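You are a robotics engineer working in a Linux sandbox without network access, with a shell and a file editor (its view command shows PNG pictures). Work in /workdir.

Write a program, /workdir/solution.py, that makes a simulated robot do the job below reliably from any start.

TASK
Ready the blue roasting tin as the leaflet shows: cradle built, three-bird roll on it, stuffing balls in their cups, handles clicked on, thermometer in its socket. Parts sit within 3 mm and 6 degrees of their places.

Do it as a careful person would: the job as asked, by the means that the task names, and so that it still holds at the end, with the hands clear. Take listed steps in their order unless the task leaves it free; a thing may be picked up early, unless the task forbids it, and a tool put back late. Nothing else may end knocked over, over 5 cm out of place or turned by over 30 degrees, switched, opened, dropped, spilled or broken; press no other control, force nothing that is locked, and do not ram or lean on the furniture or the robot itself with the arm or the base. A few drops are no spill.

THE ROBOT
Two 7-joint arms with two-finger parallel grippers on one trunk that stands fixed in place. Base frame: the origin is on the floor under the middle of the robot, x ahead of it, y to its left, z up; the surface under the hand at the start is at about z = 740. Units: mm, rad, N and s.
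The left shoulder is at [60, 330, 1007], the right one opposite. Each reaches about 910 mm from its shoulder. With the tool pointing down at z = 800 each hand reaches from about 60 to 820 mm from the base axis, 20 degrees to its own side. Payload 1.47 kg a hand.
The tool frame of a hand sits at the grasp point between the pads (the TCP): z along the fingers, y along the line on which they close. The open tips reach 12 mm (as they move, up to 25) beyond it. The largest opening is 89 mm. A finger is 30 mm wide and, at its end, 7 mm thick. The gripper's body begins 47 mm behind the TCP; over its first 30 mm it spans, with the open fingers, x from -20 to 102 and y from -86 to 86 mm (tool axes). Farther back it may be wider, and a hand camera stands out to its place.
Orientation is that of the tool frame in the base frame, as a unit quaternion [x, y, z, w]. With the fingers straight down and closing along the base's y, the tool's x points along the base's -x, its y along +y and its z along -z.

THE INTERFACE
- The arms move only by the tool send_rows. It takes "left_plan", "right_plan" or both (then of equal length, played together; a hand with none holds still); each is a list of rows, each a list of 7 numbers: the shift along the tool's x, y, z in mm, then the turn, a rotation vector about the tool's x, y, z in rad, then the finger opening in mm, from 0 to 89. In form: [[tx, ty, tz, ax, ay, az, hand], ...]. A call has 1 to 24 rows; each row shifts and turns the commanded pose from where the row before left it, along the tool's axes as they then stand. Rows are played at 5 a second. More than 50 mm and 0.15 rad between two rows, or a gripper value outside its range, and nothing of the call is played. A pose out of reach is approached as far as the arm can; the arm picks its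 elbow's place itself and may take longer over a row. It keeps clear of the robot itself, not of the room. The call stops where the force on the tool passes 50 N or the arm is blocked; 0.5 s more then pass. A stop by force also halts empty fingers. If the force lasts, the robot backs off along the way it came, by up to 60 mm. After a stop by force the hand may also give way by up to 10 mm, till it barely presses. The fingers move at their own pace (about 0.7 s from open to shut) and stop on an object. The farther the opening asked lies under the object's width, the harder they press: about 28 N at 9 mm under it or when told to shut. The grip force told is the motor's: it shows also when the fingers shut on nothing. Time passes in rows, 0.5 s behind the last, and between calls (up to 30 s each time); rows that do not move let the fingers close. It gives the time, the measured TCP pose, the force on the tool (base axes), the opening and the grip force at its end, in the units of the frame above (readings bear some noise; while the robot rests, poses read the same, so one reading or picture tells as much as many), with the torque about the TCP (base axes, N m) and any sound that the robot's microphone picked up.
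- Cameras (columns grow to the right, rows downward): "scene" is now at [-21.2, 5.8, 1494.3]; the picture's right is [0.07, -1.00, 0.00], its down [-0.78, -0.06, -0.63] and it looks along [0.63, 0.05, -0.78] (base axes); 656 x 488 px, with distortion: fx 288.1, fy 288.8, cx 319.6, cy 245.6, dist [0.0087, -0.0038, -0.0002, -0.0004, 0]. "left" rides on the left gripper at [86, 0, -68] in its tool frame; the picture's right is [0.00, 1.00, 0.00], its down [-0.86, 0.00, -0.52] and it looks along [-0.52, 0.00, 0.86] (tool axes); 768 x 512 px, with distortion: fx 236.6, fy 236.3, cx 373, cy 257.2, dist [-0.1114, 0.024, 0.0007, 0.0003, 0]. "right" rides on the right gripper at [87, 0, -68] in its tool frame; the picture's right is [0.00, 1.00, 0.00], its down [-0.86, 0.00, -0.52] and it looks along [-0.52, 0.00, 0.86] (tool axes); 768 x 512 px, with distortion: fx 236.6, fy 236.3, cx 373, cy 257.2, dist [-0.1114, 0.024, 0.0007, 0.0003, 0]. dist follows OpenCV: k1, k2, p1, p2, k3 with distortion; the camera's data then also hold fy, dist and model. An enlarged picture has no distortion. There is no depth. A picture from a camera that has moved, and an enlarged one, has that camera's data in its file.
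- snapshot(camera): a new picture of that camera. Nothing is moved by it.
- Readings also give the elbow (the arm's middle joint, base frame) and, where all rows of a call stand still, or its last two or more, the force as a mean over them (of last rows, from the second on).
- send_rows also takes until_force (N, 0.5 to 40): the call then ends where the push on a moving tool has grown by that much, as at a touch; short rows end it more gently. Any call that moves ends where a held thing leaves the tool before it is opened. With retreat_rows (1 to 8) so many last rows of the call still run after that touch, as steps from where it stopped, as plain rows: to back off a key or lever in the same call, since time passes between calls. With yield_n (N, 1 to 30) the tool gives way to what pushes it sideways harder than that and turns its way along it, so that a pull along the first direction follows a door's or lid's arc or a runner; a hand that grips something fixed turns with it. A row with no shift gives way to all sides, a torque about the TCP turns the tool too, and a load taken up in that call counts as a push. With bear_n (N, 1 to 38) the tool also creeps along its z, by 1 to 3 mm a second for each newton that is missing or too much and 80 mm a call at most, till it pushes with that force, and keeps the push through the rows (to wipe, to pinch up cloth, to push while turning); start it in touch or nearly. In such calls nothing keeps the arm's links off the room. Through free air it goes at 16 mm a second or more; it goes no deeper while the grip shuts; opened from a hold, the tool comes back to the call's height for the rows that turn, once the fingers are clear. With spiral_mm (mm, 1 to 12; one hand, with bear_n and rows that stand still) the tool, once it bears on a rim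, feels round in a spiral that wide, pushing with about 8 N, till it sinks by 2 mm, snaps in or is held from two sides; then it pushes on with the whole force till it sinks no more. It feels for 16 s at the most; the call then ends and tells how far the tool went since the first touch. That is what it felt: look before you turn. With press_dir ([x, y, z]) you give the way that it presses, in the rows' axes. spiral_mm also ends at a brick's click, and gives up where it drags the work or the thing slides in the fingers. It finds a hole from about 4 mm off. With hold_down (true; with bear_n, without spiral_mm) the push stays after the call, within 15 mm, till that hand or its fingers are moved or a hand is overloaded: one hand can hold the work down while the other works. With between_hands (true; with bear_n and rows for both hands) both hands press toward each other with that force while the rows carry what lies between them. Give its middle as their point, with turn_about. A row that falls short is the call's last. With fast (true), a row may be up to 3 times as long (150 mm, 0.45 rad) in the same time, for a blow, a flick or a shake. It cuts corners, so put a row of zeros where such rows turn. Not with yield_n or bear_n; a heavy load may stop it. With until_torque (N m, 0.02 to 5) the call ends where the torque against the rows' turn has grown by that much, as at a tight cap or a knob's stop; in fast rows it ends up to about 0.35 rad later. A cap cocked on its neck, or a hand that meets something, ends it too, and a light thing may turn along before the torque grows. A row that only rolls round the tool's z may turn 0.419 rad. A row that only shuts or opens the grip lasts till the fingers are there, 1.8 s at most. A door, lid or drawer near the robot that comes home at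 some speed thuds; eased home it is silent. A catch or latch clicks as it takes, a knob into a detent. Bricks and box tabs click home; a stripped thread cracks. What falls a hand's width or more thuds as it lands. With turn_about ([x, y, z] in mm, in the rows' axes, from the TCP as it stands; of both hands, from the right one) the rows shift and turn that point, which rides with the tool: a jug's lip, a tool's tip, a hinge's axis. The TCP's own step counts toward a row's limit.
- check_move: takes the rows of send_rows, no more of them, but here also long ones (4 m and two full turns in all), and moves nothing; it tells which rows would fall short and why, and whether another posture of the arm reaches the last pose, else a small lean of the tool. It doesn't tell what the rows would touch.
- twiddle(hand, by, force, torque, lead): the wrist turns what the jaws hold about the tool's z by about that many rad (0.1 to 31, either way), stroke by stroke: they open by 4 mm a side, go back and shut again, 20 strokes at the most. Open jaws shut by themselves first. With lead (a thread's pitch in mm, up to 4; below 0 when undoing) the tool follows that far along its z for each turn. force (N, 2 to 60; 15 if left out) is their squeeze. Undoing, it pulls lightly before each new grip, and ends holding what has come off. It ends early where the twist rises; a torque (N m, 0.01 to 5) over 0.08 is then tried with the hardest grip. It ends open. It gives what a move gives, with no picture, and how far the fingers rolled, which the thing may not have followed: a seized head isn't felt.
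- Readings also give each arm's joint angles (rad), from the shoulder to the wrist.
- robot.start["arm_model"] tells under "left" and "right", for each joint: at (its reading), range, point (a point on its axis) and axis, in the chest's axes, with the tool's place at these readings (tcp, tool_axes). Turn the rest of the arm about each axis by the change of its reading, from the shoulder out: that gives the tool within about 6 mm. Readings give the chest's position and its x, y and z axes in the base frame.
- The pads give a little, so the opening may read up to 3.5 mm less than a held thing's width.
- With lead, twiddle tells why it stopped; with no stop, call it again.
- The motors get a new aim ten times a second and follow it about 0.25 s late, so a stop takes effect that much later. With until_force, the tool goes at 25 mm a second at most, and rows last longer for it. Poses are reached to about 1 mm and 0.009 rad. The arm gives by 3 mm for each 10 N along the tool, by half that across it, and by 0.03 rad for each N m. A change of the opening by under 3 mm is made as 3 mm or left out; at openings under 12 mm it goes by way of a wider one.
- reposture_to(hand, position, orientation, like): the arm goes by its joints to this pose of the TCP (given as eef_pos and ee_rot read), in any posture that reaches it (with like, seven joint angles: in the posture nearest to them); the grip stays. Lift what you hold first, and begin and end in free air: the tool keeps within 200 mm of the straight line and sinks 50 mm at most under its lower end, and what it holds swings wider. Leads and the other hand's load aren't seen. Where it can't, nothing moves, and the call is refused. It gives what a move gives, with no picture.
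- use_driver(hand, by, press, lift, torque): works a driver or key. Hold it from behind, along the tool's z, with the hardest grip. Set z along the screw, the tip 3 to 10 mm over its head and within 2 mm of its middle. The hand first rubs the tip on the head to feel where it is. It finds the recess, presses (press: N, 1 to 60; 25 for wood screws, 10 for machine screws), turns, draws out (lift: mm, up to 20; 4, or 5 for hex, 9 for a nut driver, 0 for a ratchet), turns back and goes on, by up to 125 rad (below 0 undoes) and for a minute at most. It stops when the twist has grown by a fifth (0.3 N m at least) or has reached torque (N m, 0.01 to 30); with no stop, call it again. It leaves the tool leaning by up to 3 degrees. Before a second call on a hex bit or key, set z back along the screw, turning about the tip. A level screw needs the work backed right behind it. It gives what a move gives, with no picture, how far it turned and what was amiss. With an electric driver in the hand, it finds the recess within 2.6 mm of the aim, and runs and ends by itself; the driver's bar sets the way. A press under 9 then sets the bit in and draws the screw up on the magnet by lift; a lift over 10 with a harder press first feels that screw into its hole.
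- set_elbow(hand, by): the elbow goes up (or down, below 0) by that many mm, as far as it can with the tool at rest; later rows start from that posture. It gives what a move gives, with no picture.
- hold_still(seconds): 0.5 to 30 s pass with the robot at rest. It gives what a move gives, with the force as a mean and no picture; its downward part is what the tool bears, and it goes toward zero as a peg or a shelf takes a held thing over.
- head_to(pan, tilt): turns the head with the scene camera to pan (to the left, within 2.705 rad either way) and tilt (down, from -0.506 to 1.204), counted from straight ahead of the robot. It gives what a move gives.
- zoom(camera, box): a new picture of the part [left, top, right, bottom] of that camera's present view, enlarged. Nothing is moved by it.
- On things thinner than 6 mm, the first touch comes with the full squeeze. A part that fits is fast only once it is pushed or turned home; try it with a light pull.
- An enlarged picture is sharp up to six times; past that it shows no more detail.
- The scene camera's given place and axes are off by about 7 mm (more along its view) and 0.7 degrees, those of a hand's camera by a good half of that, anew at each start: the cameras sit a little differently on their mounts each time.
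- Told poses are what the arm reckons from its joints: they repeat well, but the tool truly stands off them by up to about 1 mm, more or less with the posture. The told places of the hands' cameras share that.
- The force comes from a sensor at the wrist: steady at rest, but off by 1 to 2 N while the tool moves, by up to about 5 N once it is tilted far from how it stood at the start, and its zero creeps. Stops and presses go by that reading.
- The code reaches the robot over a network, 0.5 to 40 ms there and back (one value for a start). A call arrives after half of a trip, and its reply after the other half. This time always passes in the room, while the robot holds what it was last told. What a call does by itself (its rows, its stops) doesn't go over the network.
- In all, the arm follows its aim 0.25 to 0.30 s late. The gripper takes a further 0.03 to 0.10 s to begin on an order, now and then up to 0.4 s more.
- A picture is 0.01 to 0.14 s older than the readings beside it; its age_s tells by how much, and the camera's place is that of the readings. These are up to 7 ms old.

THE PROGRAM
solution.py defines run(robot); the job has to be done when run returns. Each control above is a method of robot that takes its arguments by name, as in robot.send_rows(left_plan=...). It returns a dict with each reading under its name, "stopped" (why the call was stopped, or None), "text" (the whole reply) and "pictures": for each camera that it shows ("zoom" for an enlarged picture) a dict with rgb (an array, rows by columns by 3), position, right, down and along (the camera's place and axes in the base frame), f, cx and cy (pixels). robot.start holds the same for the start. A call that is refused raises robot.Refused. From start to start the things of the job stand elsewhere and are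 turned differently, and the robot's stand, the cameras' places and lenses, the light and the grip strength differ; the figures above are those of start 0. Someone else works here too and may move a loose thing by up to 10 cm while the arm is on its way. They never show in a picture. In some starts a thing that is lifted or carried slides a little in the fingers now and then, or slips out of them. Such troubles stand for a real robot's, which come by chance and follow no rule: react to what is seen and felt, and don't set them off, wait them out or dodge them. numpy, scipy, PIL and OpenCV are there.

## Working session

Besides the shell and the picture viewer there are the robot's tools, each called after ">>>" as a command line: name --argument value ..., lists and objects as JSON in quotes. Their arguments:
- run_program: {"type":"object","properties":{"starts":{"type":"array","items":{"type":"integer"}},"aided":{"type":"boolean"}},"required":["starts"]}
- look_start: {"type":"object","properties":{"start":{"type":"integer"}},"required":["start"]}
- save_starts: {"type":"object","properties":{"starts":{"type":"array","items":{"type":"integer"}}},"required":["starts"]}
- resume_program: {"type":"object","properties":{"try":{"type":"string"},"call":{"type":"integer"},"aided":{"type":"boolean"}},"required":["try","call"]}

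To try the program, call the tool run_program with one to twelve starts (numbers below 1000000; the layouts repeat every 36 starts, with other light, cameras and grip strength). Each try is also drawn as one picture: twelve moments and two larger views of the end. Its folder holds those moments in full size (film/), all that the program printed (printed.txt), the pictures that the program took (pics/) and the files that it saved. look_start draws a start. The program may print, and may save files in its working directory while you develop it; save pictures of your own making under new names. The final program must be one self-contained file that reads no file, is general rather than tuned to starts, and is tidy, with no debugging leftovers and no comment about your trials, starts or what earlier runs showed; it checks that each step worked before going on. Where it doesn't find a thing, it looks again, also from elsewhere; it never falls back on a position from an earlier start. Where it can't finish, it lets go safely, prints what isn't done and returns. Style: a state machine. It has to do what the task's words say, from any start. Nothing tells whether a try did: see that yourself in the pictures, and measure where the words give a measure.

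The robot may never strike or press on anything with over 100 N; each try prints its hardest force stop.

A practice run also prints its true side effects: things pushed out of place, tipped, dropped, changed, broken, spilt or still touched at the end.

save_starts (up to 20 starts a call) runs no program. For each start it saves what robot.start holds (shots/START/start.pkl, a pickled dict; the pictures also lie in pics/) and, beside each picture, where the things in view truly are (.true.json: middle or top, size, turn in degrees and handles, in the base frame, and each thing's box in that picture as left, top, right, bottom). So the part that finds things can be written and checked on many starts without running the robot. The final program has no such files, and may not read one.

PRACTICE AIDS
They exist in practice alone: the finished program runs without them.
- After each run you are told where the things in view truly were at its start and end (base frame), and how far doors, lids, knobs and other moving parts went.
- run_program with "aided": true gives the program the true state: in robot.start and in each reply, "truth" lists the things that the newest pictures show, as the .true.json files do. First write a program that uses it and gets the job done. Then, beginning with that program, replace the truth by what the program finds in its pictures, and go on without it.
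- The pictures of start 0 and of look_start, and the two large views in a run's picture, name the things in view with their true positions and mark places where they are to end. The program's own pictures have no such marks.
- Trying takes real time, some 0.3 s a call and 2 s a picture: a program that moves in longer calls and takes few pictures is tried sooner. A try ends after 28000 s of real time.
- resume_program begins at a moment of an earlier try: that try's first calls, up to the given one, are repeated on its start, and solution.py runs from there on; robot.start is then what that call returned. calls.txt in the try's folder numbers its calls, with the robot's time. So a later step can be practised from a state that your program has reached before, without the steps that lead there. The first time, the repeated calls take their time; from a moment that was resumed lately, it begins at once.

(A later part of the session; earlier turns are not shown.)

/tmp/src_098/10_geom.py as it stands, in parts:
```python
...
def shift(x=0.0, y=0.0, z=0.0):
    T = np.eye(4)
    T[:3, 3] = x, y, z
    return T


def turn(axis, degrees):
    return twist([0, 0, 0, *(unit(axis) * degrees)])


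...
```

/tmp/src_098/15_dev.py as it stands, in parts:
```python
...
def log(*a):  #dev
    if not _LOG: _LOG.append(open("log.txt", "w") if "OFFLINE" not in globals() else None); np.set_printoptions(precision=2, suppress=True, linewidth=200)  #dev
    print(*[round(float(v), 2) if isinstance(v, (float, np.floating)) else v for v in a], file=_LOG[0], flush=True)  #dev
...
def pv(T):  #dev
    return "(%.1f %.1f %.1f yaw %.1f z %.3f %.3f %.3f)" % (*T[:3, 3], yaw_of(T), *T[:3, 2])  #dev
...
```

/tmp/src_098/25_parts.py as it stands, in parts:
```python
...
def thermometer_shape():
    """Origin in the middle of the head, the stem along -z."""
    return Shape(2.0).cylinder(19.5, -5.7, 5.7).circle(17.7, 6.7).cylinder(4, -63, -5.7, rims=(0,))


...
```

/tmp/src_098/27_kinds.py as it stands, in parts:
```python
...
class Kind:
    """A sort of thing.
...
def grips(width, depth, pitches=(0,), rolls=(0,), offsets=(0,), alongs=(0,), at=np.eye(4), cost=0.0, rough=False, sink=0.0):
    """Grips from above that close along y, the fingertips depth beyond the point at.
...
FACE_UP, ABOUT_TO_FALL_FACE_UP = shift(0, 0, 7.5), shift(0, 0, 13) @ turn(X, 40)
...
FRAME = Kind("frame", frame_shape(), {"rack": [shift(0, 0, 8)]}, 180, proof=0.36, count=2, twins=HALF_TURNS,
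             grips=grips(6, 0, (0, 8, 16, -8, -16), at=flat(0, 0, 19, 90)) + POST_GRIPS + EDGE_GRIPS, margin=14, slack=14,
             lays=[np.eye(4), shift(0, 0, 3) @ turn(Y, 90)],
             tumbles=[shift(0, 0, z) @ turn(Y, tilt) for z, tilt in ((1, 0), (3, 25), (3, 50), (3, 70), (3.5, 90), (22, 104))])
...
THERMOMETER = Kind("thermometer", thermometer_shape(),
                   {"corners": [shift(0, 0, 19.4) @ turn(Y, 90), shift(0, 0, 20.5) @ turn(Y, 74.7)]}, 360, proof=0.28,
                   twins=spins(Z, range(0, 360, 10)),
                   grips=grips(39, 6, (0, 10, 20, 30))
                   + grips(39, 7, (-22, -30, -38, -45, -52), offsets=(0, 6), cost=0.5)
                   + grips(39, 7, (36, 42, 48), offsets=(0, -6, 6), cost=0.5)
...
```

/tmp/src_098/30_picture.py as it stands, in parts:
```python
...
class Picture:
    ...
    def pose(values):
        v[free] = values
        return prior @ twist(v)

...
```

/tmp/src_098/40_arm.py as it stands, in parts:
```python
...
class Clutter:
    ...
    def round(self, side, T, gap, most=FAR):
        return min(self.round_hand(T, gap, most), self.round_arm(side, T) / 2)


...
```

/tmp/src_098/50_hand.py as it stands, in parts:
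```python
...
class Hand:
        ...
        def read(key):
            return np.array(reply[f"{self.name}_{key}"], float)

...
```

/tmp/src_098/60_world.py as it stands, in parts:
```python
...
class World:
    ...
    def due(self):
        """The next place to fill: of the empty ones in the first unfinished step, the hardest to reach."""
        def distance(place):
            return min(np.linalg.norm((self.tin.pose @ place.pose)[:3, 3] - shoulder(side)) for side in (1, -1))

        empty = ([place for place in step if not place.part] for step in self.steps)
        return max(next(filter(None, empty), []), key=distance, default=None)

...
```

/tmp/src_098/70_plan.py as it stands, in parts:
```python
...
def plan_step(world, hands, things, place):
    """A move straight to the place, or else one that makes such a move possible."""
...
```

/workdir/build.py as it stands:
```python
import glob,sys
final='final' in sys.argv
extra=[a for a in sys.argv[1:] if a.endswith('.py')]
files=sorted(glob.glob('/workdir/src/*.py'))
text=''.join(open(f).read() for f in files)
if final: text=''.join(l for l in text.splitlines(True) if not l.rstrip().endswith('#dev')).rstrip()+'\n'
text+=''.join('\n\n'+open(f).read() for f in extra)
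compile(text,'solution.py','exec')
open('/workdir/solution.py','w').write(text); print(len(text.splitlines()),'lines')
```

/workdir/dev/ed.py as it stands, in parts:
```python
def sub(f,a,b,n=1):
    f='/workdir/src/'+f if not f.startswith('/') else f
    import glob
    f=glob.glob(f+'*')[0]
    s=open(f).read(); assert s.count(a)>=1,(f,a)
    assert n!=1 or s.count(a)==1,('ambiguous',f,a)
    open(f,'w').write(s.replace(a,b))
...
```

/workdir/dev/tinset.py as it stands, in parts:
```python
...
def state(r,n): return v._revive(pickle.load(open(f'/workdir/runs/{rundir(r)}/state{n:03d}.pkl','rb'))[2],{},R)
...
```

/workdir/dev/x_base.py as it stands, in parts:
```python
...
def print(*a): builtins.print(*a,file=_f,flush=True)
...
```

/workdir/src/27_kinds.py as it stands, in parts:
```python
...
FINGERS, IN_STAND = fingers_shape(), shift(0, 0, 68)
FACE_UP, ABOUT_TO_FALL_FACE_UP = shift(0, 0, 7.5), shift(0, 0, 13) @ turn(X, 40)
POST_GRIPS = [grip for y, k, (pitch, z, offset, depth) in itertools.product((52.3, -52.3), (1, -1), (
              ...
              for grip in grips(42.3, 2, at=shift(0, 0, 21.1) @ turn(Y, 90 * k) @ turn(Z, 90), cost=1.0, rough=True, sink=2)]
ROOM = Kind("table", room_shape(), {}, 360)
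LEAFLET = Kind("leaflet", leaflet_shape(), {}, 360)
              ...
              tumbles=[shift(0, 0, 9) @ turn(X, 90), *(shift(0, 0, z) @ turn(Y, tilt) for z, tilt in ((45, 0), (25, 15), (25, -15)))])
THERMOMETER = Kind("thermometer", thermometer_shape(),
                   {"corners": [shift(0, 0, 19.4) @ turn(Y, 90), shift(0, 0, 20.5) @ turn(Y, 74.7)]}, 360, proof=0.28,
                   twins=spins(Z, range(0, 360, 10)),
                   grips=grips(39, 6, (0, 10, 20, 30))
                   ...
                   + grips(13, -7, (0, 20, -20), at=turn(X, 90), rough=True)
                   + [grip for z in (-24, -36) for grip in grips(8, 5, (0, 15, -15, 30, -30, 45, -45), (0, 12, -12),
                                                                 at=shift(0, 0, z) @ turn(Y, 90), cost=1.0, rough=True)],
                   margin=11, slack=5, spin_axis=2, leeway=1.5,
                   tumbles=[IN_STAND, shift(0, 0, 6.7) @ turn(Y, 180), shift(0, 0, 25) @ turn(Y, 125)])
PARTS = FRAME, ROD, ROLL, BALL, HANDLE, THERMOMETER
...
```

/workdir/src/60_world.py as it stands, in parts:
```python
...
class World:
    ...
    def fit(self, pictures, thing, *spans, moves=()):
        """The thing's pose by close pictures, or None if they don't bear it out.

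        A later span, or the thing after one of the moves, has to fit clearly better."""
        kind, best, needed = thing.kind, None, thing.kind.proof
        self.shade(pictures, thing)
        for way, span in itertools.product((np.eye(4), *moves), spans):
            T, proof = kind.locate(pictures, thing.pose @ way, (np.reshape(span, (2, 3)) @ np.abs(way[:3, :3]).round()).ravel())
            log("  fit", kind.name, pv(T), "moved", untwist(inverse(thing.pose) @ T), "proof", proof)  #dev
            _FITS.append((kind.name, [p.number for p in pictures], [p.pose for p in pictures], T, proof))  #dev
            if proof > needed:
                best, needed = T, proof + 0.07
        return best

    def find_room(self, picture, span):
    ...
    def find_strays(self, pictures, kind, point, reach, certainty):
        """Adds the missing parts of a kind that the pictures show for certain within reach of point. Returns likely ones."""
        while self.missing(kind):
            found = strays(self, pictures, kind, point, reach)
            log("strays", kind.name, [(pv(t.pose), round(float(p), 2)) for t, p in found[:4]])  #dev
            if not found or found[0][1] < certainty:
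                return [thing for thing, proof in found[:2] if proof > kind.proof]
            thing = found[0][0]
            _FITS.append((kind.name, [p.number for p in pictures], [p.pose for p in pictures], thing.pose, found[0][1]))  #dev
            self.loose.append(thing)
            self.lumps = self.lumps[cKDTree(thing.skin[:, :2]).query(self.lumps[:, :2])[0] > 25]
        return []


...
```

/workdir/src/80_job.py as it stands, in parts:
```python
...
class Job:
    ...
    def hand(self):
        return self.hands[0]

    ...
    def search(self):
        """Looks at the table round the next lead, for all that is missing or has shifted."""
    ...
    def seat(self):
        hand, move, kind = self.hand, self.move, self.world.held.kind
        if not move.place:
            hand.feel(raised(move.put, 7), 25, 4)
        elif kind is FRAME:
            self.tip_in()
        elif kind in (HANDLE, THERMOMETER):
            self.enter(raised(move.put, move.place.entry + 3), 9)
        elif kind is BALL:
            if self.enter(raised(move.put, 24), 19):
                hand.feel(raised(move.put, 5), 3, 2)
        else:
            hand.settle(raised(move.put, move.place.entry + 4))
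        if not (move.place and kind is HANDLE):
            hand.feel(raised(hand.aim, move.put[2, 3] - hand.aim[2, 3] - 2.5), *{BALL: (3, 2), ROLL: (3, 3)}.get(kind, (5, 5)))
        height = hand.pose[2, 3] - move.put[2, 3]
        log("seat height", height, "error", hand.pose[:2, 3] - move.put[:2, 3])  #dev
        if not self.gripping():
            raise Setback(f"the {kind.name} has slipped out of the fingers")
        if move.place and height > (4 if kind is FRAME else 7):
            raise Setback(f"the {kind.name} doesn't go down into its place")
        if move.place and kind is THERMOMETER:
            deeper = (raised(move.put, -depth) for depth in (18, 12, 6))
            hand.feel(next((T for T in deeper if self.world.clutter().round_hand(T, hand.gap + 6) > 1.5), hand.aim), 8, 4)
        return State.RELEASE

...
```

View /workdir/m1.png

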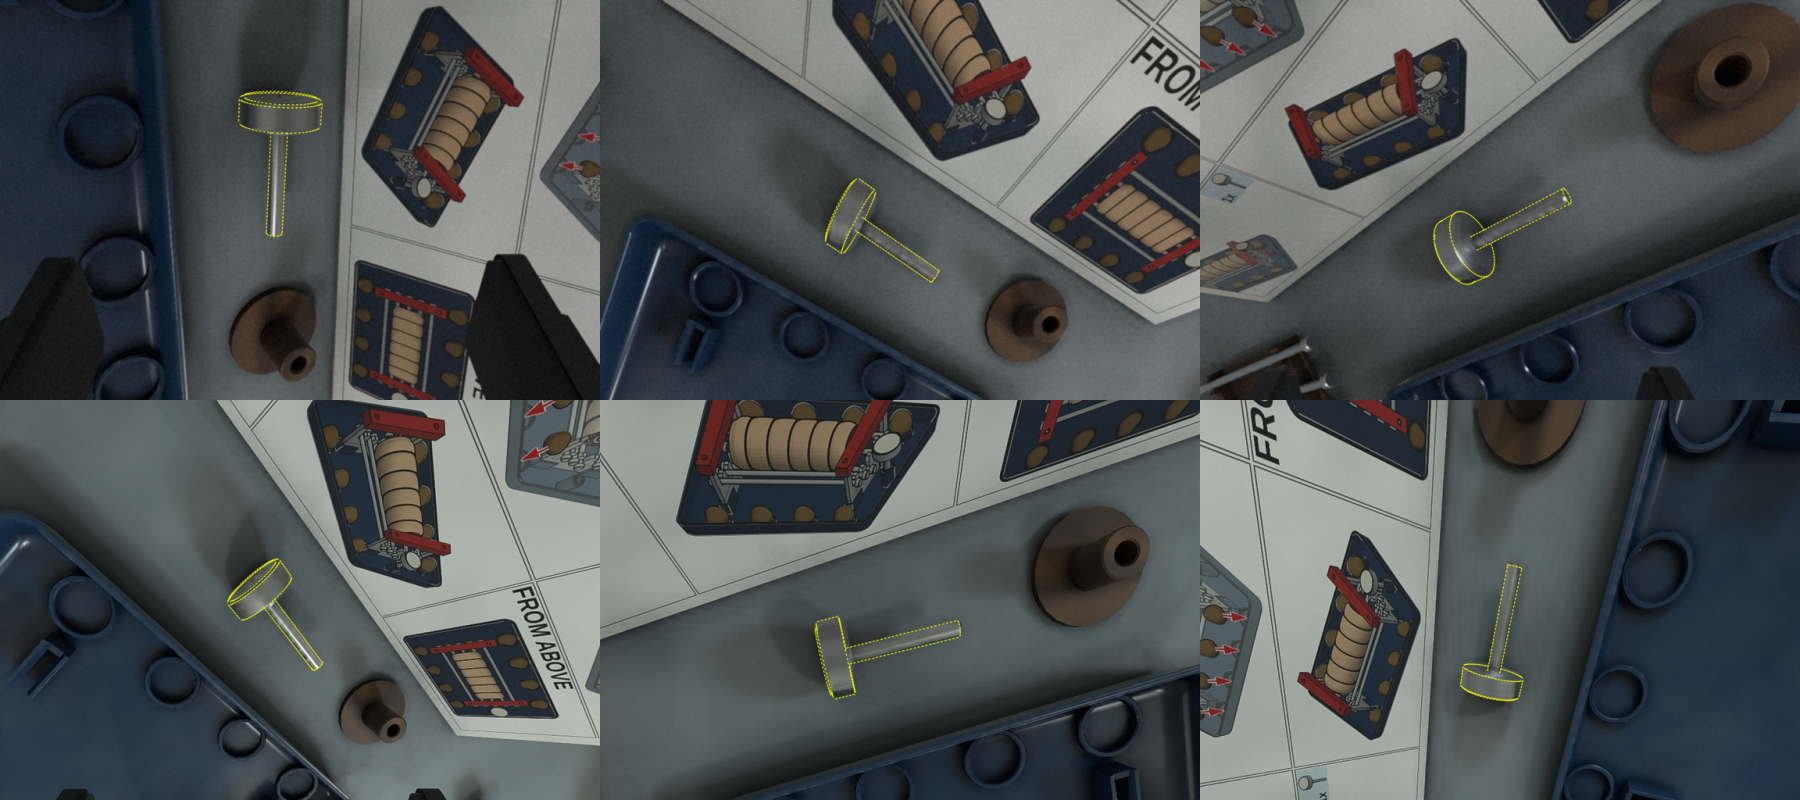

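```bash
cd /workdir && cat > dev/confirm_stats.py <<'EOF'
import glob,re,os,numpy as np
for d in sorted(glob.glob('/workdir/runs/0[4-9]*_start*')):
    f=d+'/log.txt'
    if not os.path.exists(f): continue
    L=open(f).read().split('\n')
    for i,l in enumerate(L):
        m=re.match(r'searching \[(.*?)\] \[.*\] close (\w+)',l)
        if not m or not L[i+1].startswith('strays'): continue
        p=np.array(m[1].split(),float); kind=m[2]
        g=re.search(r"\('\((\S+) (\S+) (\S+) yaw.*?', ([0-9.]+)\)",L[i+1])
        if not g: continue
        q=np.array(g.groups()[:3],float); pr=float(g[4])
        # true if later held near there
        ok=False; last=None
        for k in L[i+2:]:
            h=re.match(r'  fit %s \((\S+) (\S+) (\S+)'%kind,k)
            if h: last=np.array(h.groups(),float)
            if k.startswith('held') and last is not None and np.linalg.norm(last-q)<8: ok=True;break
        if pr<0.55 and (np.linalg.norm(p-q)<9 or ok or pr>0.42): print(os.path.basename(d),kind,q,'d %.1f'%np.linalg.norm(p-q),pr,'TRUE' if ok else '')
EOF
python3 dev/confirm_stats.py; python3 dev/fits.py 098_start194 600 3 172 173 174
```

```text
040_start0 thermometer [829.4  98.3 759.9] d 0.9 0.5 TRUE
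040_start0 thermometer [829.4  98.5 759.4] d 0.3 0.47 TRUE
040_start0 thermometer [829.5  98.4 759.6] d 0.5 0.47 TRUE
040_start16 thermometer [663.   47.3 757.9] d 24.7 0.48 TRUE
040_start16 thermometer [885.8 399.3 759.4] d 26.5 0.45 
053_start24 thermometer [826.5 -91.6 759.5] d 0.8 0.48 TRUE
053_start24 thermometer [512.8 344.8 756.6] d 6.7 0.26 
059_start0 thermometer [829.9  98.5 759.1] d 0.9 0.47 
059_start0 thermometer [870.6 -65.4 770.6] d 57.5 0.43 
059_start0 thermometer [829.9  98.5 759.4] d 1.1 0.45 
059_start0 thermometer [829.4  98.6 758.6] d 1.3 0.49 
059_start0 thermometer [644.6 201.4 769.8] d 8.5 0.23 
059_start2 frame [ 690.5 -196.4  746.8] d 2.1 0.3 
059_start2 frame [561.7 171.1 744.6] d 0.4 0.51 TRUE
059_start5 thermometer [743.5 129.9 761.2] d 32.0 0.52 
059_start7 frame [546.8 423.3 747.3] d 1.5 0.53 TRUE
059_start7 frame [570.7 339.3 740.1] d 0.5 0.53 TRUE
060_start35 roll [544.2 222.5 797.6] d 0.7 0.37 
064_start71 roll [700.8 -83.5 772. ] d 4.8 0.5 TRUE
073_start108 thermometer [830.9  98.1 760.7] d 8.1 0.52 TRUE
073_start108 thermometer [830.8  98.  760.6] d 0.6 0.53 TRUE
073_start114 ball [ 611.8 -375.1  796.8] d 41.7 0.52 
073_start119 thermometer [893.4 171.1 757.3] d 31.7 0.52 
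073_start119 roll [694.  118.3 797.4] d 24.0 0.35 TRUE
073_start119 roll [696.8 117.4 804.4] d 6.9 0.35 TRUE
073_start119 roll [696.9 117.4 804.8] d 6.2 0.36 TRUE
073_start119 roll [695.  118.3 799.6] d 21.1 0.35 TRUE
073_start119 roll [696.5 117.  801.3] d 3.6 0.3 TRUE
073_start119 roll [697.1 117.  803.1] d 13.8 0.31 TRUE
073_start119 roll [696.6 119.6 802. ] d 8.9 0.44 TRUE
073_start119 roll [696.4 119.5 801.7] d 1.9 0.43 TRUE
073_start119 roll [696.2 119.2 802.2] d 17.9 0.44 TRUE
073_start119 roll [696.5 119.5 802.3] d 12.8 0.42 TRUE
073_start119 roll [696.5 118.1 803. ] d 45.8 0.36 TRUE
073_start119 roll [696.7 118.1 803.5] d 2.6 0.43 TRUE
073_start119 roll [696.6 117.9 803.3] d 3.9 0.44 TRUE
073_start127 thermometer [839.1  88.2 764.1] d 1.8 0.52 TRUE
073_start142 roll [516.1  89.  802.2] d 1.9 0.34 
073_start142 roll [515.9  88.8 802.7] d 5.0 0.33 
073_start142 roll [515.7  84.4 800.6] d 1.0 0.3 
073_start142 roll [516.5  84.2 800.8] d 1.7 0.31 
073_start142 roll [515.5  86.3 797.6] d 4.9 0.29 
075_start149 thermometer [742.8 130.2 758.7] d 32.7 0.53 TRUE
075_start150 thermometer [793.9 209.2 761.1] d 7.5 0.43 TRUE
098_start180 thermometer [829.9  98.4 761.4] d 2.4 0.4 TRUE
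098_start180 thermometer [829.8  98.5 760.2] d 1.7 0.44 TRUE
098_start180 thermometer [ 743.6 -392.8  766.9] d 43.3 0.48 
098_start180 thermometer [829.8  98.7 759.7] d 2.7 0.42 TRUE
098_start182 roll [ 611.8 -160.9  784.9] d 0.5 0.4 
098_start182 roll [ 612.2 -161.6  786.2] d 1.9 0.4 
098_start182 roll [ 614.  -171.1  778. ] d 1.3 0.34 
098_start182 roll [ 615.6 -175.5  778. ] d 1.2 0.35 
098_start194 thermometer [759.2  42.6 759.5] d 0.7 0.53 
098_start215 thermometer [735.8 330.4 760.5] d 3.8 0.5 TRUE
```

View /workdir/m1.png

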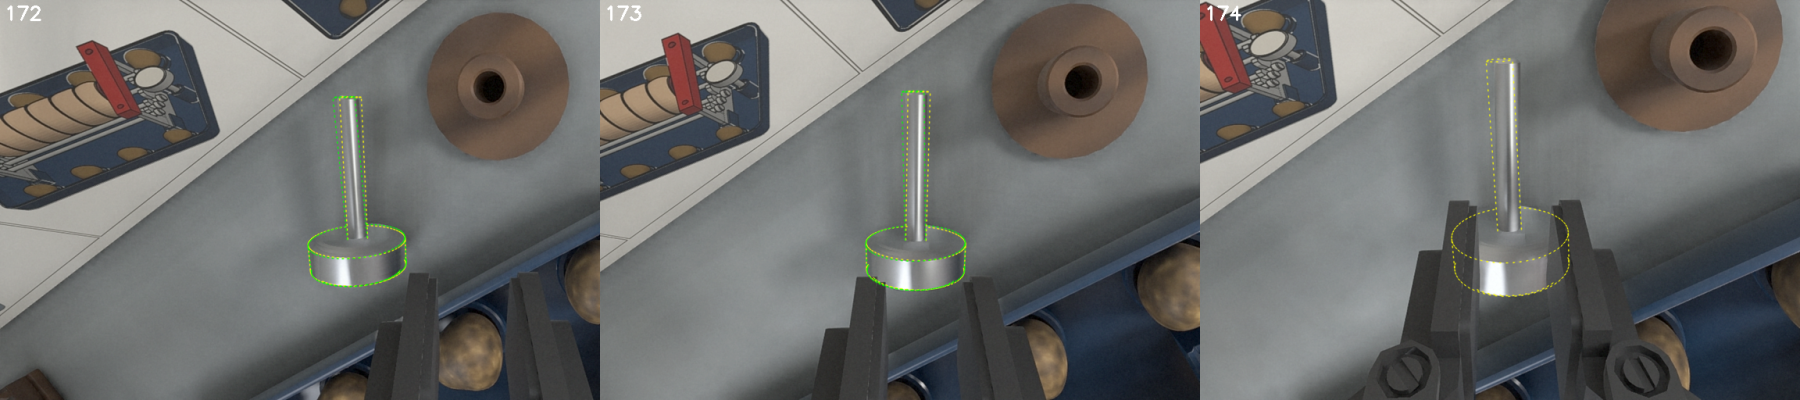

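```bash
cd /workdir && cat dev/ed.py | head -20; cat dev/t146b.py; python3 - <<'EOF'
import sys; sys.path.insert(0,'dev')
from ed import *
sub('27','''                   + [grip for z in (-24, -36) for grip in grips(8, 5, (0, 15, -15, 30, -30, 45, -45), (0, 12, -12),
                                                                 at=shift(0, 0, z) @ turn(Y, 90), cost=1.0, rough=True)],
''','''                   + STEM_GRIPS,
''')
sub('27','''ROOM = Kind(''','''STEM_GRIPS = [grip for pitch, z in ((45, -51), (30, -39), (15, -31), (15, -42), (0, -25), (0, -37), (-15, -26), (-15, -38),
                                    (-30, -28), (-30, -40), (-45, -32), (-45, -48), (-60, -50))
              for grip in grips(8, 5, (pitch,), (0, 12, -12), at=shift(0, 0, z) @ turn(Y, 90), cost=1.0, rough=True)]
ROOM = Kind(''')
sub('60','''        kind, best, needed = thing.kind, None, thing.kind.proof
''','''        kind, best, needed, seen = thing.kind, None, -np.inf, False
''')
sub('60','''            if proof > needed:
                best, needed = T, proof + 0.07
        return best
''','''            seen = seen or proof > kind.proof
            if proof > needed:
                best, needed = T, proof + 0.07
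        return best if seen else None
''')
sub('60','''        """Adds the missing parts of a kind that the pictures show for certain within reach of point. Returns likely ones."""
''','''        """Adds the missing parts of a kind that the pictures show for certain within reach of point. Returns likely ones.

        A part that shows right at the point, where it was suspected, needs less proof."""
''')
sub('60','''            if not found or found[0][1] < certainty:
''','''            if not found or found[0][1] < certainty - 0.14 * (np.linalg.norm(found[0][0].pose[:3, 3] - point) < 4):
''')
sub('80','''height > (4 if kind is FRAME else 7):''','''height > {FRAME: 4, THERMOMETER: 2.5}.get(kind, 7):''')
EOF
python3 build.py; grep -n "checkpoint\|can't be brought" runs/098_start204/log.txt | grep -B1 "can't" | head -4
```

```text
def sub(f,a,b,n=1):
    f='/workdir/src/'+f if not f.startswith('/') else f
    import glob
    f=glob.glob(f+'*')[0]
    s=open(f).read(); assert s.count(a)>=1,(f,a)
    assert n!=1 or s.count(a)==1,('ambiguous',f,a)
    open(f,'w').write(s.replace(a,b))
def block(f,start,end,new):
    import glob
    f=glob.glob('/workdir/src/'+f+'*')[0]
    s=open(f).read(); assert s.count(start)==1,(f,start,s.count(start)); i=s.index(start); j=s.index(end,i+len(start)) if end else len(s)
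    open(f,'w').write(s[:i]+new+s[j:])
import sys; sys.path.insert(0,'/workdir/dev')
from plantest2 import *
for n in (94,96,98):
    j=state('075_start146',n); w=j.world; t0=time.time()
    m=plan_step(w,j.hands,[t for t in w.loose if t.kind is HANDLE],w.due())
    print(m.hand.name,bool(m.grip),ang(m.pick),ang(m.put),m.stopover and pv(m.stopover[0]),round(time.time()-t0,1))
2555 lines
2394:checkpoint 106 call 903
2395:SETBACK the thermometer can't be brought to its place
--
2419:checkpoint 109 call 912
```

```bash
cd /workdir && cat > dev/t204.py <<'EOF'
import sys; sys.path.insert(0,'/workdir/dev')
from plantest2 import *
j=state('098_start204',106); w=j.world; t0=time.time()
th=[t for t in w.loose if t.kind is THERMOMETER]; print([pv(t.pose) for t in th])
m=plan_step(w,j.hands,th,w.due())
print(m and (m.hand.name,pv(m.pick),pv(m.put),m.stopover and pv(m.stopover[0])),round(time.time()-t0,1))
n=[i for i in range(80,100)]
import re
L=open('/workdir/runs/098_start194/log.txt').read()
k=int(re.findall(r'checkpoint (\d+)',L[:L.index('move left thermometer')])[-1])
j=state('098_start194',k); w=j.world
th=[t for t in w.loose if t.kind is THERMOMETER]; print([pv(t.pose) for t in th])
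m=plan_step(w,j.hands,th,w.due())
print(m and (m.hand.name,pv(m.pick),pv(m.put),m.stopover and pv(m.stopover[0]),m.grip.pose[:3,3]),round(time.time()-t0,1))
EOF
python3 dev/t204.py; grep "strays thermo" runs/098_start204/log.txt | tail -22 | cut -c1-150 | head -12
```

```text
['(656.6 38.2 751.0 yaw 150.0 z 0.001 0.006 -1.000)']
None 14.9
['(759.2 42.6 759.5 yaw -31.6 z -0.836 0.548 -0.031)']
('left', '(778.5 25.9 779.1 yaw -35.9 z 0.333 -0.017 -0.943)', '(335.9 -135.0 772.1 yaw -150.0 z 0.005 0.003 -1.000)', '(361.9 -120.0 760.5 yaw -150.0 z 0.835 0.482 0.264)', array([ 19.1 ,   0.  , -25.88])) 18.1
strays thermometer [('(825.8 -91.9 759.6 yaw -52.4 z -0.504 0.863 -0.035)', 0.71)]
strays thermometer [('(515.4 321.0 786.2 yaw 89.2 z 0.044 0.792 0.609)', 0.38), ('(507.0 320.8 779.5 yaw 89.9 z 0.023 0.955 0.297)', 0.27)]
strays thermometer [('(516.1 338.7 773.9 yaw 90.2 z -0.011 0.995 0.100)', 0.25)]
strays thermometer [('(826.2 67.2 762.5 yaw -0.0 z 0.976 0.007 0.218)', 0.26), ('(826.3 57.6 761.6 yaw 0.0 z 0.976 -0.007 0.218)', 0.25)]
strays thermometer [('(656.9 38.1 749.0 yaw -22.5 z 0.007 0.021 -1.000)', 0.23)]
strays thermometer []
strays thermometer []
strays thermometer [('(461.7 352.7 761.2 yaw -89.9 z 0.007 0.884 -0.467)', 0.42), ('(512.2 353.3 763.0 yaw -98.2 z 0.011 0.878 -0.478)', 0.41)]
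strays thermometer [('(513.1 342.9 760.7 yaw -94.8 z -0.034 0.982 -0.183)', 0.26), ('(482.6 336.9 774.1 yaw 82.1 z 0.020 0.972 0.235)', 0.22), ('(435.
strays thermometer [('(514.4 344.7 759.0 yaw -51.3 z 0.002 1.000 -0.015)', 0.27)]
strays thermometer [('(656.6 38.2 751.0 yaw 150.0 z 0.001 0.006 -1.000)', 0.57)]
strays thermometer [('(656.3 37.9 749.7 yaw -22.5 z -0.006 0.010 -1.000)', 0.63)]
```

```bash
cd /workdir && python3 - <<'EOF'
import sys; sys.path.insert(0,'dev')
from ed import *
sub('27','''THERMOMETER = Kind("thermometer", thermometer_shape(),
                   {"corners": [shift(0, 0, 19.4) @ turn(Y, 90), shift(0, 0, 20.5) @ turn(Y, 74.7)]}, 360, proof=0.28,
''','''THERMOMETER = Kind("thermometer", thermometer_shape(), {"corners": [ON_RIM, ON_TIP]}, 360, proof=0.28,
''')
sub('27','''margin=11, slack=5, spin_axis=2, leeway=1.5,
''','''margin=11, slack=5, spin_axis=2, leeway=1.5, lays=[ON_TIP, ON_RIM],
''')
sub('27','''FACE_UP, ABOUT''','''ON_RIM, ON_TIP = shift(0, 0, 19.4) @ turn(Y, 90), shift(0, 0, 20.5) @ turn(Y, 74.7)
FACE_UP, ABOUT''')
EOF
python3 dev/t204.py
```

```text
Traceback (most recent call last):
  File "<stdin>", line 10, in <module>
  File "/workdir/dev/ed.py", line 6, in sub
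    assert n!=1 or s.count(a)==1,('ambiguous',f,a)
           ^^^^^^^^^^^^^^^^^^^^^
AssertionError: ('ambiguous', '/workdir/src/27_kinds.py', 'FACE_UP, ABOUT')
Traceback (most recent call last):
  File "/workdir/dev/t204.py", line 2, in <module>
    from plantest2 import *
  File "/workdir/dev/plantest2.py", line 2, in <module>
    from tinset import *
  File "/workdir/dev/tinset.py", line 2, in <module>
    from fits import *
  File "/workdir/dev/fits.py", line 2, in <module>
    import v; v.log=lambda *a:None
    ^^^^^^^^
  File "/workdir/dev/v.py", line 4, in <module>
    for _f in sorted(glob.glob('/workdir/src/[0-8]*.py')): exec(compile(open(_f).read(),_f,'exec'))
                                                           ~~~~^^^^^^^^^^^^^^^^^^^^^^^^^^^^^^^^^^^^
  File "/workdir/src/27_kinds.py", line 143, in <module>
    THERMOMETER = Kind("thermometer", thermometer_shape(), {"corners": [ON_RIM, ON_TIP]}, 360, proof=0.28,
                                                                        ^^^^^^
NameError: name 'ON_RIM' is not defined
```

```bash
cd /workdir && python3 - <<'EOF'
import sys; sys.path.insert(0,'dev')
from ed import *
sub('27','''FACE_UP, ABOUT_TO_FALL_FACE_UP = ''','''ON_RIM, ON_TIP = shift(0, 0, 19.4) @ turn(Y, 90), shift(0, 0, 20.5) @ turn(Y, 74.7)
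FACE_UP, ABOUT_TO_FALL_FACE_UP = ''')
EOF
python3 dev/t204.py
```

```text
['(656.6 38.2 751.0 yaw 150.0 z 0.001 0.006 -1.000)']
('right', '(657.7 20.7 800.6 yaw 80.0 z -0.057 0.873 -0.484)', '(338.4 145.8 776.6 yaw 144.3 z 0.395 -0.294 -0.870)', '(380.8 120.0 759.4 yaw -120.0 z 0.866 -0.500 -0.000)') 16.7
['(759.2 42.6 759.5 yaw -31.6 z -0.836 0.548 -0.031)']
('left', '(778.5 25.9 779.1 yaw -35.9 z 0.333 -0.017 -0.943)', '(335.9 -135.0 772.1 yaw -150.0 z 0.005 0.003 -1.000)', '(361.9 -120.0 760.5 yaw -150.0 z 0.835 0.482 0.264)', array([ 19.1 ,   0.  , -25.88])) 20.0
```

```bash
cd /workdir && python3 build.py && rm -rf /tmp/src_100 && cp -r src /tmp/src_100 && python3 -m pyflakes solution.py 2>/dev/null | head
```

```text
2555 lines
```

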